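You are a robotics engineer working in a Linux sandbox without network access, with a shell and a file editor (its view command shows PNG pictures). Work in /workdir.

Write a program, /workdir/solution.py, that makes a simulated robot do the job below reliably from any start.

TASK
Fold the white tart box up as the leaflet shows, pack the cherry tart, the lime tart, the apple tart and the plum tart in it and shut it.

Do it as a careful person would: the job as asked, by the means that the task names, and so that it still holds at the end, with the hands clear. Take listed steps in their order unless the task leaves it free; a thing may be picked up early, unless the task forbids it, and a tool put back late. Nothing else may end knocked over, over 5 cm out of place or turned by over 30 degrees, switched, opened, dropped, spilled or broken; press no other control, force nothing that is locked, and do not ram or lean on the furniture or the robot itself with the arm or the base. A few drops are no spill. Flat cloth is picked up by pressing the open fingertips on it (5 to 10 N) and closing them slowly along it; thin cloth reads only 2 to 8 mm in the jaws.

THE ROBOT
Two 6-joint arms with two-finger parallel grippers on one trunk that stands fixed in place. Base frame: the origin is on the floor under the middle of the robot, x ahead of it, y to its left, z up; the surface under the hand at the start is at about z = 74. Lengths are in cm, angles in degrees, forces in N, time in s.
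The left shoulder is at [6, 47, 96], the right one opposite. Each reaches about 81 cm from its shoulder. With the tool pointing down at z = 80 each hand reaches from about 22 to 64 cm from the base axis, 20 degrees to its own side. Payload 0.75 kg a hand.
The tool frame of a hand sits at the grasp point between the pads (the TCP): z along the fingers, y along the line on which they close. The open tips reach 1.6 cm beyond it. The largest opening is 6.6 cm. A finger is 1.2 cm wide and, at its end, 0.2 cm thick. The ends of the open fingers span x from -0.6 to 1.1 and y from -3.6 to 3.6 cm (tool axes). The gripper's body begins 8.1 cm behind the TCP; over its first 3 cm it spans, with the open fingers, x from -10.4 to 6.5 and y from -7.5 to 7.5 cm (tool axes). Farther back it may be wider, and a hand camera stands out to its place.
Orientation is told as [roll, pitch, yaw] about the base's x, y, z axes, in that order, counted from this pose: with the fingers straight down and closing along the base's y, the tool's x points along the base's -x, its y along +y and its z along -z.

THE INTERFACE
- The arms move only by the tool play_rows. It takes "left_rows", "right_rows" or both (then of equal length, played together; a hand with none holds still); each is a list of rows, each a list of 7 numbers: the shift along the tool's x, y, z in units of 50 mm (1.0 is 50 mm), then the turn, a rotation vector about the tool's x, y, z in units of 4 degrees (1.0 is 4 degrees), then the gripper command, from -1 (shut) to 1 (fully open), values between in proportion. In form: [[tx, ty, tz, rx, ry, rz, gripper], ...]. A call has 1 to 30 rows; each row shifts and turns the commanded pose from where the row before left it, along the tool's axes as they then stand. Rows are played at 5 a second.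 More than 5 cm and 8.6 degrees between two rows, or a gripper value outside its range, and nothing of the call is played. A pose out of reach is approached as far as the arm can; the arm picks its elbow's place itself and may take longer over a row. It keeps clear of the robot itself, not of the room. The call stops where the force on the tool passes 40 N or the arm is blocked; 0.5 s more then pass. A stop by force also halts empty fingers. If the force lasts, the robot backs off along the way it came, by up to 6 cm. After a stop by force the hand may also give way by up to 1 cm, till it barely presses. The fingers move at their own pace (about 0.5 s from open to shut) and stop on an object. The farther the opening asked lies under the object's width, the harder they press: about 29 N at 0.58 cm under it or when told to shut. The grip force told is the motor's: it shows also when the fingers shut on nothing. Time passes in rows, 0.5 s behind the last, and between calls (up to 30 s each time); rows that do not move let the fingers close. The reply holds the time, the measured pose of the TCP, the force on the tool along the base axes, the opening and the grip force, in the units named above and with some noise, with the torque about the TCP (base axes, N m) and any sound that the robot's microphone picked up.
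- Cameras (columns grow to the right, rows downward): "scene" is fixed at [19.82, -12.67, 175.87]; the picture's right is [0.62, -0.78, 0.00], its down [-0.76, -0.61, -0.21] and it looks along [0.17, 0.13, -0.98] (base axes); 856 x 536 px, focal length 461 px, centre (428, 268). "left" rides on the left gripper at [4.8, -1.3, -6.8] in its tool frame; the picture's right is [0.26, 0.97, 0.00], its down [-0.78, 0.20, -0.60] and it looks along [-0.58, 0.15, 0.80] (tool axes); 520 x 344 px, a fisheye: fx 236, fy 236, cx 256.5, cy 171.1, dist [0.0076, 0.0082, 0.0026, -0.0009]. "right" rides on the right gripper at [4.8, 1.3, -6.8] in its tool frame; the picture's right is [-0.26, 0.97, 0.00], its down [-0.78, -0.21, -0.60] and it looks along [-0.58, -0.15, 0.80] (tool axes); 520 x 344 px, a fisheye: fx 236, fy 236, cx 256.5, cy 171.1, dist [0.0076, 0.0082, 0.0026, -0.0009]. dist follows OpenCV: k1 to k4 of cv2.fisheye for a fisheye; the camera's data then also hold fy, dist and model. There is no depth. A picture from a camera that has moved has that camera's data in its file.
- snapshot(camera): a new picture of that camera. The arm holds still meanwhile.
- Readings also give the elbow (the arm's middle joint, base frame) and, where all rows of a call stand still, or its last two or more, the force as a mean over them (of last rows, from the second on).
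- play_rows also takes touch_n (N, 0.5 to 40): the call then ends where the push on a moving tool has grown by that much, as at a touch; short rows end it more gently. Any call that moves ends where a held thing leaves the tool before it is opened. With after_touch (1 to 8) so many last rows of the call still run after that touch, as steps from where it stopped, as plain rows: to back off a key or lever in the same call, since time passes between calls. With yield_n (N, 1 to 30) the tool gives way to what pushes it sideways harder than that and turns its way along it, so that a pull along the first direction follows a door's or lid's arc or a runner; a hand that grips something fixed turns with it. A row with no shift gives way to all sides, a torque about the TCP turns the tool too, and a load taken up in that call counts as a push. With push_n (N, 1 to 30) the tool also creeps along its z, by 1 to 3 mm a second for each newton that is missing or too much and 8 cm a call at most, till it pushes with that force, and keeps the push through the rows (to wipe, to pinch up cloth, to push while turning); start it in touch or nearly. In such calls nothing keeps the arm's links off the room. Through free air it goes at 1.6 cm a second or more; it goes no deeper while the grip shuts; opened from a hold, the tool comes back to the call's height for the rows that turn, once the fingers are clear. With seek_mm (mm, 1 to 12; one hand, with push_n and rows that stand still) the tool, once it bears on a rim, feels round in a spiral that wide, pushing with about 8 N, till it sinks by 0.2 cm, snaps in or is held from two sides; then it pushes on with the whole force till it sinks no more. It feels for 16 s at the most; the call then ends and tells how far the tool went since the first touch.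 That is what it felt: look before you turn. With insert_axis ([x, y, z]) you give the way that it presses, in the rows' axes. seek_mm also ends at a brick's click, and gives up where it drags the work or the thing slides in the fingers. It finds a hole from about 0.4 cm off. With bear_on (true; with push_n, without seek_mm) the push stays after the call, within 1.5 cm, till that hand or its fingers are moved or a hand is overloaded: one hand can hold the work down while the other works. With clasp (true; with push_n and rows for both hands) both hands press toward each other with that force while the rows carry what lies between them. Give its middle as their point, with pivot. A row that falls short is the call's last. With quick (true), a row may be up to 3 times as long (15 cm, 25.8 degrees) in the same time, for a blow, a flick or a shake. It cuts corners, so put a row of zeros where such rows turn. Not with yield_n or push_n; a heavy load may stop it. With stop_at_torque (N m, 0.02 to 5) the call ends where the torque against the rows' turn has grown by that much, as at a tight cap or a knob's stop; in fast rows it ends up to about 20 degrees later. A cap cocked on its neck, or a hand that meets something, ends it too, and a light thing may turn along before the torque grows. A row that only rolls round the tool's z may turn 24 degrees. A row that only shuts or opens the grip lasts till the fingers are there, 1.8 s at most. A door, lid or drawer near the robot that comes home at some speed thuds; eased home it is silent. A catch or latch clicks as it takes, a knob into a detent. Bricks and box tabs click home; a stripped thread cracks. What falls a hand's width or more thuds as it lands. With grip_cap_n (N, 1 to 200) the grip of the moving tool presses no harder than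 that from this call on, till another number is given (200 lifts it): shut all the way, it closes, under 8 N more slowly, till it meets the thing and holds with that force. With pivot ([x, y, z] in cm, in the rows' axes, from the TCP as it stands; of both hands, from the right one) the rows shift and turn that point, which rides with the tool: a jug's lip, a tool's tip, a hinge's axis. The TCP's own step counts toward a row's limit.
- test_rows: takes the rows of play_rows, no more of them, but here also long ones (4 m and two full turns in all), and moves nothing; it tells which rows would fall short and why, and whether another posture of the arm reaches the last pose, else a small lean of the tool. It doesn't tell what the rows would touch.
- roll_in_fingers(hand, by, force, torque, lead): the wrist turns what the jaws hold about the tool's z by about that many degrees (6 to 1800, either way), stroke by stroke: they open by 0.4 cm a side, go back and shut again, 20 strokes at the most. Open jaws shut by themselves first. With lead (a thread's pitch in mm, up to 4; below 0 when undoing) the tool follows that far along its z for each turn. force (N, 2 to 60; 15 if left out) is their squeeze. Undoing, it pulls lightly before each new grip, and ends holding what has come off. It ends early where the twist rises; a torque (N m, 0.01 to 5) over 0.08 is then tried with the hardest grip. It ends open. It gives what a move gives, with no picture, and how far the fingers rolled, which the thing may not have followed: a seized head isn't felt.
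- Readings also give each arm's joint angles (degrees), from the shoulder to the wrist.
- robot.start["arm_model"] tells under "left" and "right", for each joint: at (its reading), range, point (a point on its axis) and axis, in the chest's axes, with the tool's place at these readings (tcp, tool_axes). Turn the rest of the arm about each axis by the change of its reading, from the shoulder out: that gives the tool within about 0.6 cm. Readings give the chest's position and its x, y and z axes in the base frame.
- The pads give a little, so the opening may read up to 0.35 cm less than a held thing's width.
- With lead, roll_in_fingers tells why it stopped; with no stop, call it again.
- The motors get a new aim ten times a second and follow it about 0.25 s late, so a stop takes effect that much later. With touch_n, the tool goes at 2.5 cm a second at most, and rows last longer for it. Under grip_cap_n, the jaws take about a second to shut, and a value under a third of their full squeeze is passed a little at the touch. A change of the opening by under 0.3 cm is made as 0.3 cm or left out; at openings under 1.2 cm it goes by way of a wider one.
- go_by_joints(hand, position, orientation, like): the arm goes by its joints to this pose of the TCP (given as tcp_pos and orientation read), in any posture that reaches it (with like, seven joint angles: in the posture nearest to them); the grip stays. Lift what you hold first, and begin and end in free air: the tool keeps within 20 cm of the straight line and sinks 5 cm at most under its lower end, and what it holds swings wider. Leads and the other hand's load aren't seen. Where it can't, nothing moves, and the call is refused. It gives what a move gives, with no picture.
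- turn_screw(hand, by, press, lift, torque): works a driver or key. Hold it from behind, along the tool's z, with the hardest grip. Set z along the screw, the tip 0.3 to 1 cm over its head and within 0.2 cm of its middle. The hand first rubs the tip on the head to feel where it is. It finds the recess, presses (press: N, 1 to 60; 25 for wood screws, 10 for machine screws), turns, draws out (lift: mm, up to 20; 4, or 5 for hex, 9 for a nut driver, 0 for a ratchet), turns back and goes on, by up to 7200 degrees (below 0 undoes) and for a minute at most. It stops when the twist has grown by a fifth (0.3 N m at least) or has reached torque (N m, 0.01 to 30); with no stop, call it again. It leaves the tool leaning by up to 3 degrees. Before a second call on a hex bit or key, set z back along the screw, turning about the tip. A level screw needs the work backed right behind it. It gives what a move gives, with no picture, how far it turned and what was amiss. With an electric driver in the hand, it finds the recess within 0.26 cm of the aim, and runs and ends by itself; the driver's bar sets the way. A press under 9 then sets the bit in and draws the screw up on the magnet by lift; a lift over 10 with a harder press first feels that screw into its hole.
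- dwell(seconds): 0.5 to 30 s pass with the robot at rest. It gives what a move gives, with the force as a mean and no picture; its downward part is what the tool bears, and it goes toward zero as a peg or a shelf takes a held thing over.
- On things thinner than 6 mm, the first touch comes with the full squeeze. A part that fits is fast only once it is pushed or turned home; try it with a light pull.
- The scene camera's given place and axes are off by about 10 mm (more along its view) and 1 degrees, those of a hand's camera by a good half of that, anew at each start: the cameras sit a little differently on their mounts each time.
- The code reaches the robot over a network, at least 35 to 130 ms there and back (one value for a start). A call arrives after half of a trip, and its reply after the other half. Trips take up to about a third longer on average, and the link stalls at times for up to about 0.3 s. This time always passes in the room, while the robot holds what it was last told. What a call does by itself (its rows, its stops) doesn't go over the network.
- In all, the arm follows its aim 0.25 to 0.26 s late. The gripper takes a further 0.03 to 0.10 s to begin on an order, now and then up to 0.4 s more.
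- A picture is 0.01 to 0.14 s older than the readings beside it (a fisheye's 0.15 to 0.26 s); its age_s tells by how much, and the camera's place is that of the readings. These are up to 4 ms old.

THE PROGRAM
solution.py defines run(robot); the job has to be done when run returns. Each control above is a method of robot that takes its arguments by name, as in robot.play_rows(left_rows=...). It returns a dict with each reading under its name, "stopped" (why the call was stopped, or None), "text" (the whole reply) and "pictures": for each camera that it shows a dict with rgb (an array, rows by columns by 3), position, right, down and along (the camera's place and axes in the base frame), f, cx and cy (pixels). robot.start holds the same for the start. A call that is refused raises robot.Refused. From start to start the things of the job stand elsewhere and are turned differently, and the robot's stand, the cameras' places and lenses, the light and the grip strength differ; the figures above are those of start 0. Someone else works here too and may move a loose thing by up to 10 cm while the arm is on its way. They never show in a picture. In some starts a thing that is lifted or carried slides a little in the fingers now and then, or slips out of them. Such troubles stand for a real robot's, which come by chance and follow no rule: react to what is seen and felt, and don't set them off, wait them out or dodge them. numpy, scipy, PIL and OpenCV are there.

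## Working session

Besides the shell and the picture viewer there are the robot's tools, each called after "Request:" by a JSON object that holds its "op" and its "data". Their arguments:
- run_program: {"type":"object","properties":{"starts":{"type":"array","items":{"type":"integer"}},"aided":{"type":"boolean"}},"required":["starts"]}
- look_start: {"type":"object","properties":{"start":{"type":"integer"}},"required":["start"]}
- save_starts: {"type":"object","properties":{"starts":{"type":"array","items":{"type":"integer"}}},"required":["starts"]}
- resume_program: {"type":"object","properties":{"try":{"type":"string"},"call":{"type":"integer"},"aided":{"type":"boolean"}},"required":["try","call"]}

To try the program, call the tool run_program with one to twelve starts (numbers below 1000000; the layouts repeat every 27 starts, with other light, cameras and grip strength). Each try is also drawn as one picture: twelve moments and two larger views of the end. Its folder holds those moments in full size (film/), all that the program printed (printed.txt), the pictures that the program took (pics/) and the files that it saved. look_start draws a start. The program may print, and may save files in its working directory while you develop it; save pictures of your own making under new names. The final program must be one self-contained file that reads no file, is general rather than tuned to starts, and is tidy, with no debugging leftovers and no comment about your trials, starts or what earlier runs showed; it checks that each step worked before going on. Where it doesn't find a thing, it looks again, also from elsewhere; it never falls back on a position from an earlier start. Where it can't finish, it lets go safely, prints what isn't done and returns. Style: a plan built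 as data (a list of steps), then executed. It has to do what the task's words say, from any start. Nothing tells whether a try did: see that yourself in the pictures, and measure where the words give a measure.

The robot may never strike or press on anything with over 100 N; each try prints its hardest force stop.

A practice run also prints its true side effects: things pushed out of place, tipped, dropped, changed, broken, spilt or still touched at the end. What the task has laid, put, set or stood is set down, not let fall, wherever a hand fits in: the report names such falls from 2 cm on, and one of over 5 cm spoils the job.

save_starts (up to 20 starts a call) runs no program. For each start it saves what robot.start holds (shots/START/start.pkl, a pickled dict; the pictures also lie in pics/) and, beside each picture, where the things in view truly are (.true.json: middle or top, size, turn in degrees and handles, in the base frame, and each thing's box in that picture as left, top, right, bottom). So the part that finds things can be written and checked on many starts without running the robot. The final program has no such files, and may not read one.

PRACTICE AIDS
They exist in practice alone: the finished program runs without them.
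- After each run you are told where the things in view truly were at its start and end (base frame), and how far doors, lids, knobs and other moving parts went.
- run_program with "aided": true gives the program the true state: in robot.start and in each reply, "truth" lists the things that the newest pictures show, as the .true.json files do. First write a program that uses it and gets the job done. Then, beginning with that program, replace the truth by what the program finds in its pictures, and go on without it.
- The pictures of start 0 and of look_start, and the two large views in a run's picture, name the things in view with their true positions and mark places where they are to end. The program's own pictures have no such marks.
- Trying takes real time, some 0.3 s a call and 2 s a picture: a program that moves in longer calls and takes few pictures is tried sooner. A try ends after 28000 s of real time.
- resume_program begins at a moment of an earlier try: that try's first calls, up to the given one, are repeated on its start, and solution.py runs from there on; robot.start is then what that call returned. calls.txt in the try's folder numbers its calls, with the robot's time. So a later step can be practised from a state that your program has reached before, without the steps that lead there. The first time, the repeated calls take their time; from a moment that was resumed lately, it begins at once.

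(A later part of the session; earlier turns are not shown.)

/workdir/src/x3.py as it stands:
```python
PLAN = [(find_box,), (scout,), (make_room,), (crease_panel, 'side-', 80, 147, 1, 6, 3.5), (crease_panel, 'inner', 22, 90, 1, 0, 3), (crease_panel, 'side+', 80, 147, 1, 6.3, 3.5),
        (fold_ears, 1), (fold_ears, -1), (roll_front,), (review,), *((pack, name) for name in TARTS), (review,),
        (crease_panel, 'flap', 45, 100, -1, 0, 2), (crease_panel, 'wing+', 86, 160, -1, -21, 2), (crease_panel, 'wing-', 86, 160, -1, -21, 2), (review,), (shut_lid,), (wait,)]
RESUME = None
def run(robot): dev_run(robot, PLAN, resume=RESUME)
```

View /tmp/m.png

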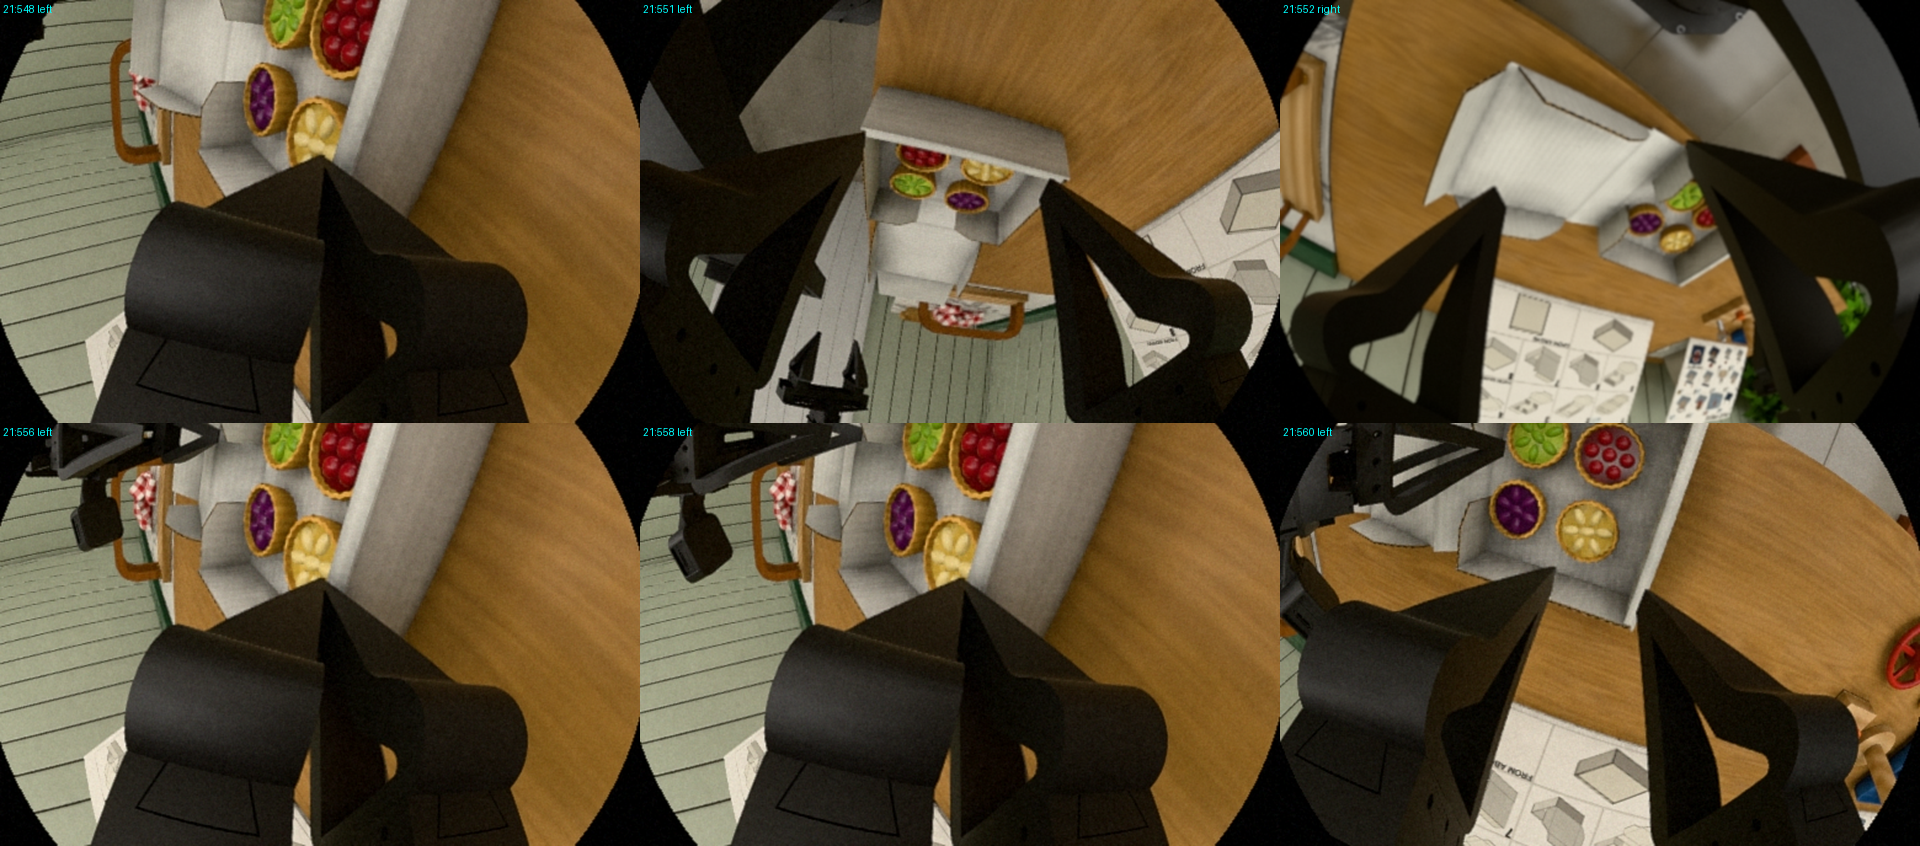

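```bash
cd /workdir/src && ls -la && wc -l [a-z]_*.py x3.py && cat a_geo.py b_arm.py
```

```text
total 340
drwxr-xr-x 3 agent agent  4096 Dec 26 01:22 .
drwxr-xr-x 8 agent agent  4096 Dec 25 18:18 ..
-rw-r--r-- 1 agent agent  9662 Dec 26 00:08 a_geo.py
-rw-r--r-- 1 agent agent 11629 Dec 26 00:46 b_arm.py
-rw-r--r-- 1 agent agent 12283 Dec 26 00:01 c_see.py
-rw-r--r-- 1 agent agent  4975 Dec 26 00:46 c_tart.py
-rw-r--r-- 1 agent agent  2545 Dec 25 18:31 cal.pkl
-rw-r--r-- 1 agent agent  9660 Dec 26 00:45 d_job.py
-rw-r--r-- 1 agent agent 10900 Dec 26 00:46 e_ops.py
-rw-r--r-- 1 agent agent  5116 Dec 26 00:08 f_roll.py
-rw-r--r-- 1 agent agent  2994 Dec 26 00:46 fake.py
-rw-r--r-- 1 agent agent 12527 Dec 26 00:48 g_pack.py
-rw-r--r-- 1 agent agent  6951 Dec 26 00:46 h_lid.py
-rw-r--r-- 1 agent agent  1017 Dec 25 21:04 lg.py
-rwxr-xr-x 1 agent agent   239 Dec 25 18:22 mk.sh
drwxr-xr-x 2 agent agent  4096 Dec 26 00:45 old
-rw-r--r-- 1 agent agent 16021 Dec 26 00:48 room9.png
-rwxr-xr-x 1 agent agent   217 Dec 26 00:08 rs.sh
-rw-r--r-- 1 agent agent  1848 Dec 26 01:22 sk.py
-rw-r--r-- 1 agent agent   409 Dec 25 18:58 sn.py
-rw-r--r-- 1 agent agent  1359 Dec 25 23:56 st.py
-rw-r--r-- 1 agent agent   529 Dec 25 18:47 t10.py
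-rw-r--r-- 1 agent agent   830 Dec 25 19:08 t11.py
-rw-r--r-- 1 agent agent  1593 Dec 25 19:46 t12.py
-rw-r--r-- 1 agent agent  1165 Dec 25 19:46 t13.py
-rw-r--r-- 1 agent agent  1322 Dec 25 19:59 t14.py
-rw-r--r-- 1 agent agent   747 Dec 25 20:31 t15.py
-rw-r--r-- 1 agent agent   853 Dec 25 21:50 t16.py
-rw-r--r-- 1 agent agent   803 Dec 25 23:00 t17.py
-rw-r--r-- 1 agent agent   573 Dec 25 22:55 t18.py
-rw-r--r-- 1 agent agent  1527 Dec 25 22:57 t19.py
-rw-r--r-- 1 agent agent   727 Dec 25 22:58 t20.py
-rw-r--r-- 1 agent agent   434 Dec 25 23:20 t21.py
-rw-r--r-- 1 agent agent   654 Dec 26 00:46 t22.py
-rw-r--r-- 1 agent agent  1353 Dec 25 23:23 t23.py
-rw-r--r-- 1 agent agent  1507 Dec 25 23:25 t24.py
-rw-r--r-- 1 agent agent  1937 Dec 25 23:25 t25.py
-rw-r--r-- 1 agent agent   701 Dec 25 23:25 t26.py
-rw-r--r-- 1 agent agent  1107 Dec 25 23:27 t27.py
-rw-r--r-- 1 agent agent  1151 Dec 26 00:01 t28.py
-rw-r--r-- 1 agent agent   609 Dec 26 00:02 t29.py
-rw-r--r-- 1 agent agent  1020 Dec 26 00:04 t30.py
-rw-r--r-- 1 agent agent   639 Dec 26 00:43 t31.py
-rw-r--r-- 1 agent agent   622 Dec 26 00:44 t32.py
-rw-r--r-- 1 agent agent   896 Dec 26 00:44 t33.py
-rw-r--r-- 1 agent agent   502 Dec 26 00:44 t34.py
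-rw-r--r-- 1 agent agent   885 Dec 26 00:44 t35.py
-rw-r--r-- 1 agent agent   563 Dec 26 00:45 t36.py
-rw-r--r-- 1 agent agent  1645 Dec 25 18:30 t5.py
-rw-r--r-- 1 agent agent  1151 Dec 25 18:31 t6.py
-rw-r--r-- 1 agent agent  1053 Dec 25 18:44 t7.py
-rw-r--r-- 1 agent agent  1264 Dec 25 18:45 t8.py
-rw-r--r-- 1 agent agent  1100 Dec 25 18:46 t9.py
-rw-r--r-- 1 agent agent  3389 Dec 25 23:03 util.py
-rw-r--r-- 1 agent agent  1158 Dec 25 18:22 x1.py
-rw-r--r-- 1 agent agent   469 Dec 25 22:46 x10.py
-rw-r--r-- 1 agent agent   162 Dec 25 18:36 x2.py
-rw-r--r-- 1 agent agent   534 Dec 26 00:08 x3.py
-rw-r--r-- 1 agent agent  1341 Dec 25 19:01 x4.py
-rw-r--r-- 1 agent agent  1863 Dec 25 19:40 x5.py
-rw-r--r-- 1 agent agent   403 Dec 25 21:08 x6.py
-rw-r--r-- 1 agent agent   141 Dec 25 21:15 x7.py
-rw-r--r-- 1 agent agent  1175 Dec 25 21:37 x8.py
-rw-r--r-- 1 agent agent  3051 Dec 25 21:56 x9.py
-rw-r--r-- 1 agent agent  5631 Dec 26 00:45 z_dev.py
  240 a_geo.py
  239 b_arm.py
  220 c_see.py
   99 c_tart.py
  203 d_job.py
  205 e_ops.py
  101 f_roll.py
  248 g_pack.py
  148 h_lid.py
   94 z_dev.py
    5 x3.py
 1802 total
import re
from contextlib import suppress
from functools import cached_property

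import cv2
import numpy as np
from scipy.linalg import block_diag
from scipy.spatial.transform import Rotation

TABLE = 74.0
CARD, WALL = 0.3, 5.35
X, Y, Z = np.eye(3)
TOOL_DOWN = np.diag([-1.0, 1.0, -1.0])


# ---------------------------------------------------------------- geometry

def unit(v):
    return np.asarray(v, float) / np.linalg.norm(v)


def sin(deg):
    return np.sin(np.radians(deg))


def cos(deg):
    return np.cos(np.radians(deg))


def expm(v):
    return Rotation.from_rotvec(v).as_matrix()


def logm(R):
    return Rotation.from_matrix(R).as_rotvec()


def rot(axis, deg):
    x, y, z = unit(axis)
    K = np.array([[0, -z, y], [z, 0, -x], [-y, x, 0]])
    return np.eye(3) + sin(deg) * K + (1 - cos(deg)) * K @ K


def heading(deg):
    return np.array([cos(deg), sin(deg), 0.0])


def tool(along, closing):
    """Axes of a tool whose fingers point `along` and close as nearly as can be along `closing`."""
    z = unit(along)
    y = unit(closing - z * np.dot(closing, z))
    return np.c_[np.cross(y, z), y, z]


class Camera:
    """A picture with the place and the lens it was taken with."""

    def __init__(self, picture):
        self.rgb = picture['rgb']
        self.at = np.array(picture['position'], float)
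        axes = np.c_[picture['right'], picture['down'], picture['along']]
        self.R = Rotation.from_matrix(axes).as_matrix()
        self.f = np.array([picture['f'], picture.get('fy') or picture['f']], float)
        self.centre = np.array([picture['cx'], picture['cy']], float)
        self.fisheye = picture.get('model') == 'fisheye'
        self.dist = picture.get('dist')

    def stretch(self, angle):
        return 1 + sum(k * angle ** (2 * i + 2) for i, k in enumerate(self.dist))

    def project(self, points):
        q = (np.asarray(points, float) - self.at) @ self.R
        if not self.fisheye:
            return self.centre + self.f * q[..., :2] / np.maximum(q[..., 2:], 1e-3)
        r = np.linalg.norm(q[..., :2], axis=-1, keepdims=True) + 1e-9
        angle = np.arctan2(r, q[..., 2:])
        return self.centre + self.f * q[..., :2] / r * angle * self.stretch(angle)

    def rays(self, pixels):
        q = (np.asarray(pixels, float) - self.centre) / self.f
        r = np.linalg.norm(q, axis=-1, keepdims=True) + 1e-9
        angle = r if self.fisheye else np.arctan(r)
        for _ in range(4 if self.fisheye else 0):
            angle = r / self.stretch(angle)
        return np.concatenate([q / r * np.sin(angle), np.cos(angle)], -1) @ self.R.T

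    def on_level(self, pixels, z):
        d = self.rays(pixels)
        return self.at + d * (z - self.at[2]) / np.minimum(d[..., 2:], -1e-3)


def sample(image, pixels):
    """The image at these (rows, columns, 2) pixel places; zero outside it."""
    pixels = np.asarray(pixels, np.float32)
    return cv2.remap(image, pixels[..., 0], pixels[..., 1], cv2.INTER_LINEAR)


# ---------------------------------------------------------------- the box

def both_sides(half):
    return half + [(-u, v) for u, v in half[::-1]]


def blank_panels():
    """name: (parent, point on the crease, way from the crease to the free edge, convex outline).

    Places are (u, v) on the flat blank, from the middle of the floor; v runs toward the front wall.
    """
    panels = {
        'floor': (None, None, None, both_sides([(8.15, -8.15), (8.15, 8.15)])),
        'front': ('floor', (0, 8.15), (0, 1), both_sides([(8.15, 8.15), (8.15, 13.3)])),
        'rim': ('front', (0, 13.3), (0, 1), both_sides([(7.9, 13.3), (7.9, 13.9)])),
        'inner': ('rim', (0, 13.9), (0, 1), both_sides([(7.9, 13.9), (7.6, 18.88)])),
        'back': ('floor', (0, -8.15), (0, -1), both_sides([(8.15, -13.25), (8.15, -8.15)])),
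        'lid': ('back', (0, -13.25), (0, -1), both_sides([(7.65, -28.5), (7.65, -13.25)])),
        'flap': ('lid', (0, -28.5), (0, -1), both_sides([(6.05, -32.7), (7.3, -28.5)])),
    }
    side = [(8.15, -7.8), (13.3, -7.8), (13.3, 7.8), (8.15, 7.8)]
    ear = [(8.45, 7.8), (13.13, 7.8), (13.13, 11.7), (12.15, 13.72), (8.45, 13.72)]
    wing = [(7.65, -13.6), (9.3, -14.6), (10.75, -16.2), (12.08, -18.7), (12.08, -26.1), (7.65, -27.9)]
    tab = [(2.86, 18.8), (6.1, 18.8), (6.1, 19.2), (2.86, 19.2)]
    for s, sign in (('+', 1), ('-', -1)):
        panels['side' + s] = ('floor', (8.15 * sign, 0), (sign, 0), [(u * sign, v) for u, v in side])
        panels['wing' + s] = ('lid', (7.65 * sign, -21), (sign, 0), [(u * sign, v) for u, v in wing])
        panels['tab' + s] = ('inner', (4.5 * sign, 18.8), (0, 1), [(u * sign, v) for u, v in tab])
        for end, way in (('front', 1), ('back', -1)):
            outline = [(u * sign, v * way) for u, v in ear]
            panels[f'{end} ear{s}'] = ('side' + s, (10.8 * sign, 7.8 * way), (0, way), outline)
    return panels


PANELS = blank_panels()
CREASES = list(PANELS)[1:]


def carried_by(name):
    """The creases between the floor and this panel."""
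    return [] if name == 'floor' else carried_by(PANELS[name][0]) + [name]


class Slab:
    """A panel of the flat blank: the planes that bound it, and points round its outline."""

    def __init__(self, name):
        outline = np.c_[PANELS[name][3], np.zeros(len(PANELS[name][3]))]
        creases = [PANELS[other][1:3] for other in CREASES if name in (other, PANELS[other][0])]
        normals, limits, white, points, outward, cut = [Z, -Z], [CARD, 0.0], [True, True], [], [], []
        for a, b in zip(outline, np.roll(outline, -1, axis=0)):
            normal = unit(np.cross(b - a, Z))
            normal *= np.sign(normal @ (a - outline.mean(axis=0)))
            normals.append(normal)
            limits.append(normal @ a)
            white.append(any(abs(((a + b)[:2] / 2 - at) @ way) < 0.01 for at, way in creases))
            count = max(int(np.linalg.norm(b - a) / 0.5), 1)
            points += [a + (b - a) * (i + 0.5) / count for i in range(count)]
            outward += [normal] * count
            cut += [not white[-1]] * count
        self.normals, self.limits, self.white = np.array(normals), np.array(limits), np.array(white)
        self.points, self.outward, self.cut = np.array(points), np.array(outward), np.array(cut)


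SLABS = {name: Slab(name) for name in PANELS}


class Box:
    """Where the box lies, and how far each crease is folded (degrees).

    The blank is the same on both sides, so u is always counted away from the robot.
    """

    def __init__(self, x, y, yaw, fold=None):
        self.x, self.y, self.yaw = x, y, yaw
        self.fold = {name: 0.0 for name in CREASES} | (fold or {})

    def but(self, fold):
        return Box(self.x, self.y, self.yaw, self.fold | fold)

    def toward(self, goal, share):
        """The box on its way to where another lies."""
        return Box(self.x + share * (goal.x - self.x), self.y + share * (goal.y - self.y),
                   self.yaw + share * (goal.yaw - self.yaw), self.fold)

    def near(self, goal, slack):
        return np.hypot(self.x - goal.x, self.y - goal.y) < slack and abs(self.yaw - goal.yaw) < 3 * slack

    @property
    def flip(self):
        """1 where the front wall is toward the robot's left, -1 where it is toward its right."""
        return 1 if cos(self.yaw) > 0 else -1

    @property
    def R(self):
        return rot(Z, self.yaw) * [self.flip, 1, 1]

    def bearing(self, angle):
        """The heading in the room of a way that is turned by this angle from u toward v."""
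        return self.yaw + (angle if self.flip > 0 else 180 - angle)

    def point(self, u, v, z=0.0):
        return np.array([self.x, self.y, TABLE]) + self.R @ [u, v, z]

    def local(self, point):
        """(u, v, z) of a point in the room."""
        return (point - self.point(0, 0)) @ self.R

    @cached_property
    def frames(self):
        """For each panel, the turn and the shift that take it from the flat blank into the room."""
        frames = {'floor': (self.R, self.point(0, 0))}
        for name in CREASES:
            parent, crease, way, _ = PANELS[name]
            R, t = frames[parent]
            pivot = np.array([*crease, CARD / 2])
            turn = rot(np.cross([*way, 0], Z), self.fold[name])
            frames[name] = (R @ turn, t + R @ (pivot - turn @ pivot))
        return frames

    def trace(self, origin, rays, names=PANELS):
        """How far each ray runs before it meets a panel, and whether it meets white there or a cut edge."""
        frames = self.frames
        depth, white = np.full(len(rays), np.inf), np.zeros(len(rays), bool)
        for name in names:
            (R, t), slab = frames[name], SLABS[name]
            closing = (slab.normals @ R.T) @ rays.T + 1e-12
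            reach = (slab.limits - slab.normals @ R.T @ (origin - t))[:, None] / closing
            entries = np.where(closing < 0, reach, 0)
            enter = entries.max(axis=0)
            hit = (enter < np.where(closing > 0, reach, np.inf).min(axis=0)) & (enter < depth)
            depth[hit], white[hit] = enter[hit], slab.white[entries[:, hit].argmax(axis=0)]
        return depth, white

    def distance(self, points, names=PANELS):
        """How far each point is from these panels, or a little less."""
        return np.min([((points - t) @ R @ SLABS[name].normals.T - SLABS[name].limits).max(axis=1)
                       for name, (R, t) in self.frames.items() if name in names] + [np.full(len(points), 99.0)], axis=0)


def standing(box):
    """The panels that stand up from the table."""
    return [name for name in CREASES if sum(box.fold[crease] for crease in carried_by(name)) > 20]
from a_geo import *  # dev


# ---------------------------------------------------------------- the arms

UPPER_ARM, FOREARM, HAND = 30.59, 30.0, 19.97
WIDE = 6.6
GIVE = 0.01 / np.array([1.2, 4.3, 3.2, 0.45, 1.2, 0.3])    # degrees per N cm
STICTION = np.array([0.22, 0.58, 0.46, 0.11, 0.1, 0.32])    # degrees
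SAG = np.array([0, 0.0233, 0.022, 0.16, 0.13, 0])    # degrees per cm that the hand's weight hangs out
SHOULDER = {'left': np.array([6.0, 47.0, 96.0]), 'right': np.array([6.0, -47.0, 96.0])}
OTHER = {'left': 'right', 'right': 'left'}


def joints_for(side, p, R):
    """Waist, upper arm and forearm (both from upright), forearm roll, wrist pitch and wrist roll, in degrees."""
    wrist = p - HAND * R[:, 2] - SHOULDER[side]
    d = min(np.linalg.norm(wrist), UPPER_ARM + FOREARM - 0.01)
    waist = np.degrees(np.arctan2(wrist[1], wrist[0]))
    upper = np.degrees(np.arctan2(np.hypot(*wrist[:2]), wrist[2])
                       - np.arccos((UPPER_ARM ** 2 + d * d - FOREARM ** 2) / (2 * UPPER_ARM * d)))
    elbow = 180 - np.degrees(np.arccos((UPPER_ARM ** 2 + FOREARM ** 2 - d * d) / (2 * UPPER_ARM * FOREARM)))
    M = (rot(Z, waist) @ rot(Y, upper + elbow)).T @ R
    hand = np.degrees([np.arctan2(M[1, 2], M[0, 2]), np.arccos(np.clip(M[2, 2], -1, 1)), np.arctan2(M[2, 1], -M[2, 0])])
    return np.r_[waist, upper, elbow, hand]


def chain(side, q):
    """The tool's place and axes at these joint angles, and how it moves with each joint (cm, radians)."""
    p, R, axes = SHOULDER[side], np.eye(3), []
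    for angle, axis, length in zip(q, (Z, Y, Y, Z, Y, Z), (0, UPPER_ARM, FOREARM, 0, 0, HAND)):
        axes.append((R @ axis, p))
        R = R @ rot(axis, angle)
        p = p + length * R[:, 2]
    return p, R, np.array([np.r_[np.cross(axis, p - at), axis] for axis, at in axes]).T


def sag(side, q):
    """How far the hand's weight turns each joint from what it is told."""
    _, R, levers = chain(side, q)
    return SAG * (np.r_[-Z, np.cross(17 * R[:, 2], Z)] @ levers)


def finger_balls():
    """Balls that fill a finger, a flat wedge: x, how far out from the pad, z and radius."""
    balls = []
    for z in (1.3, 0.4, -0.7, -1.9, -3.1, -4.5, -6.4):
        low, high, half = max(0.49 * z - 0.75, -3), min(1.65 - 0.35 * z, 3.2), 0.3 - 0.12 * z
        balls += [(x, half, z, half + 0.12) for x in np.linspace(low + half, high - half, 3)]
    return np.array(balls)


FINGER = finger_balls()
BODY = np.array([[0, y, -9.5, 1.9] for y in range(-6, 7, 2)] + [[0, 0, z, 3.6] for z in (-12, -15, -18, -21)]
                + [[-8, 0, -9.8, 2.8], [-5, 0, -11.5, 2.0], [4.8, 0, -8, 2.2], [4.5, 0, -10, 2.2]])


def hand_spheres(p, R, width):
    """Balls that fill the hand: middles and radii."""
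    finger = FINGER + [0, width / 2, 0, 0]
    balls = np.vstack([finger, finger * [1, -1, 1, 1], BODY])
    return p + balls[:, :3] @ R.T, balls[:, 3]


def hand_gap(one, two):
    (P, r), (Q, s) = hand_spheres(*one), hand_spheres(*two)
    return (np.linalg.norm(P[:, None] - Q, axis=2) - r[:, None] - s).min()


def ease(side, p, R):
    """How far this pose lies inside the arm's limits, in about centimetres; below zero it is not to be used."""
    q = joints_for(side, p, R)
    reach = np.linalg.norm(p - HAND * R[:, 2] - SHOULDER[side])
    middles, radii = hand_spheres(p, R, WIDE)
    off_body = (np.maximum(middles[:, 0] - 17.5, middles[:, 2] - 84) - radii).min()
    return min(59.6 - reach, (80 - q[1]) / 3, (123 - q[4]) / 3, (q[4] - 12) / 3, (170 - abs(q[5])) / 3,
               (168 - abs(q[3])) / 3, off_body)


class Failed(Exception):
    """A step did not do what it should."""


class Stopped(Failed):
    """A move was stopped before its end."""


class Pose:
    """A point `tip` of the tool (tool axes) is to be at `point`, pushing on the room with `push` (N)."""

    def __init__(self, point, R, tip=(0, 0, 1.6), width=None, push=(0, 0, 0), rows=1, swing=False):
        self.R, self.tip, self.push = R, np.array(tip, float), np.array(push, float)
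        self.p = np.array(point, float) - R @ self.tip
        self.width, self.rows, self.swing = width, rows, swing


class Arm:
    """One arm: turns poses in the room into rows, allowing for its soft joints and for what its readings miss."""

    def __init__(self, side, reply):
        self.side = side
        self.width = WIDE
        self.slack = np.zeros(6)
        self.errors = np.zeros(15)    # joint zeros, shoulder's shift, camera's shift and turn on its mount
        self.spread = np.diag(np.r_[1.0, 0.6, 0.6, 3.5, 1.5, 0.6, [0.45] * 3, [0.6] * 3, [0.6] * 3] ** 2)
        self.read(reply)
        self.restart()

    def read(self, reply):
        self.p = np.array(reply[self.side + '_tcp_pos'], float)
        self.R = Rotation.from_euler('xyz', reply[self.side + '_orientation'], degrees=True).as_matrix() @ TOOL_DOWN
        self.opening = reply[self.side + '_width']
        self.force = np.array(reply[self.side + '_wrist_force'], float)
        self.torque = np.array(reply[self.side + '_torque'], float)
        self.joints = reply[self.side + '_joint angles']

    def true_pose(self, p=None, R=None, errors=None):
        """Where the tool really is when it is read to be at this pose (the present one if none is given)."""
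        errors = self.errors if errors is None else errors
        q = joints_for(self.side, *((self.p, self.R) if p is None else (p, R)))
        p, R, _ = chain(self.side, q + errors[:6])
        return p + errors[6:9], R

    def camera_pose(self, camera, p, R, errors):
        """Where a camera that was read at `camera`, with the tool at (p, R), really was."""
        at, axes = self.true_pose(p, R, errors)
        return (at + axes @ (R.T @ (camera[0] - p) + errors[9:12]),
                axes @ expm(np.radians(errors[12:])) @ R.T @ camera[1])

    def halt(self):
        """After a stop the robot holds the arm where it is, by a command that can only be guessed."""
        q = joints_for(self.side, self.p, self.R)
        self.aim, self.adrift = chain(self.side, q - sag(self.side, q))[:2], True

    def restart(self):
        """Go on from where the arm is read to be."""
        self.halt()
        self.want = self.told = self.true_pose()
        self.push, self.trim = np.zeros(3), np.zeros(3)

    def route(self, poses, step, turn):
        """One (place, axes, opening, tip, push) for each row on the way through these poses."""
        (p0, R0), push0, width, way = self.want, self.push, self.width, []
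        for pose in poses:
            width = width if pose.width is None else pose.width
            a, b = p0 + R0 @ pose.tip, pose.p + pose.R @ pose.tip
            if pose.swing:
                q0, q1 = joints_for(self.side, p0, R0), joints_for(self.side, pose.p, pose.R)
                marks = [chain(self.side, q0 + (q1 - q0) * t)[:2] for t in np.linspace(0, 1, 7)]
                marks = [(p + R @ pose.tip, R) for p, R in marks]
                for (point, _), z in zip(marks, np.linspace(a[2], b[2], 7)):
                    point[2] = max(point[2], z)
                marks[0], marks[-1] = (a, R0), (b, pose.R)
            else:
                marks = [(a, R0), (b, pose.R)]
            legs = [(a, b - a, Ra, logm(Ra.T @ Rb)) for (a, Ra), (b, Rb) in zip(marks, marks[1:])]
            needs = np.cumsum([0] + [max(np.linalg.norm(d) / step, np.degrees(np.linalg.norm(r)) / turn, 1e-6)
                                     for _, d, _, r in legs])
            count = max(pose.rows, int(np.ceil(needs[-1])))
            for share in np.arange(1, count + 1) / count:
                at = np.interp(share * needs[-1], needs, np.arange(len(needs)))
                k = min(int(at), len(legs) - 1)
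                start, shift, R, turned = legs[k]
                R = R @ expm(turned * (at - k))
                way.append((start + shift * (at - k) - R @ pose.tip, R, width, pose.tip,
                            push0 + (pose.push - push0) * share))
            p0, R0, push0 = pose.p, pose.R, pose.push
        return way

    def row(self, p, R, width, tip, push):
        """The row that takes the tool to this pose."""
        q, before = (joints_for(self.side, at - self.errors[6:9], axes) for at, axes in ((p + self.trim, R), self.told))
        self.slack = np.clip(self.slack + (q - before) / 0.12, -1, 1)
        self.want, self.told, self.push, self.width = (p, R), (p + self.trim, R), push, width
        give = GIVE * (np.r_[push, np.cross(R @ tip, push)] @ chain(self.side, q)[2])
        p, R, _ = chain(self.side, q - self.errors[:6] + give - sag(self.side, q) + STICTION * self.slack)
        at, axes = self.aim
        shift, turn = axes.T @ (p - at), np.degrees(logm(axes.T @ R))
        over = max(1, np.linalg.norm(shift) / 4.95, np.linalg.norm(turn) / 8.5)
        shift, turn = shift / over, turn / over
        self.aim = at + axes @ shift, axes @ expm(np.radians(turn))
        return [float(v) for v in (*shift / 5, *turn / 4, np.clip(2 * width / WIDE - 1, -1, 1))]


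class Arms:
    """Both arms of the robot."""

    def __init__(self, robot):
        self.robot = robot
        self.arm = {side: Arm(side, robot.start) for side in SHOULDER}
        self.clicks = 0

    def __getitem__(self, side):
        return self.arm[side]

    def go(self, poses, step=3.5, turn=7.0, rest=0, folding=True, **options):
        """Move the hands named in `poses` through their poses together."""
        ways = {side: self[side].route(way, step, turn) for side, way in poses.items()}
        first, count = 0, max(len(way) for way in ways.values()) + rest
        while first < count:
            span = range(first, min(first + 30, count))
            rows = {side + '_rows': [self[side].row(*way[min(i, len(way) - 1)]) for i in span]
                    for side, way in ways.items()}
            reply = self.robot.play_rows(**rows, **options)
            for arm in self.arm.values():
                arm.read(reply)
            self.clicks += sum(line.count('click') for line in reply['text'].splitlines() if line.startswith('heard'))
            stopped = reply['stopped'] or ('a pose is out of reach' if 'out of reach' in reply['text'] else '')
            if folding and 'left the tool' in stopped:    # card that gives way in the jaws feels like a lost load
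                first += int(re.search(r'row (\d+)', stopped)[1])
                for side in ways:
                    self[side].halt()
            elif stopped:
                for arm in self.arm.values():
                    arm.restart()
                raise Stopped(stopped)
            else:
                first = span.stop

    def settle(self, side, pose, within=0.15, **options):
        """Go to a pose, and trim the hand's commands from here on by what the readings show it to miss."""
        arm = self[side]
        for _ in range(3):
            self.go({side: [pose]}, rest=1, **options)
            p, R = arm.true_pose()
            miss = pose.p - p + (pose.R - R) @ pose.tip
            if np.linalg.norm(miss) < within:
                return
            arm.trim = np.clip(arm.trim + 0.7 * miss, -1, 1)

    def anchor(self, side):
        """Tell an arm in free air its pose outright, so that the rows after it start from a known command."""
        arm = self[side]
        p, R = arm.aim
        orientation = Rotation.from_matrix(R @ TOOL_DOWN).as_euler('xyz', degrees=True)
        with suppress(self.robot.Refused):
            arm.read(self.robot.go_by_joints(hand=side, position=p.tolist(), orientation=orientation.tolist(),
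                                             like=arm.joints))
            arm.adrift = False
```

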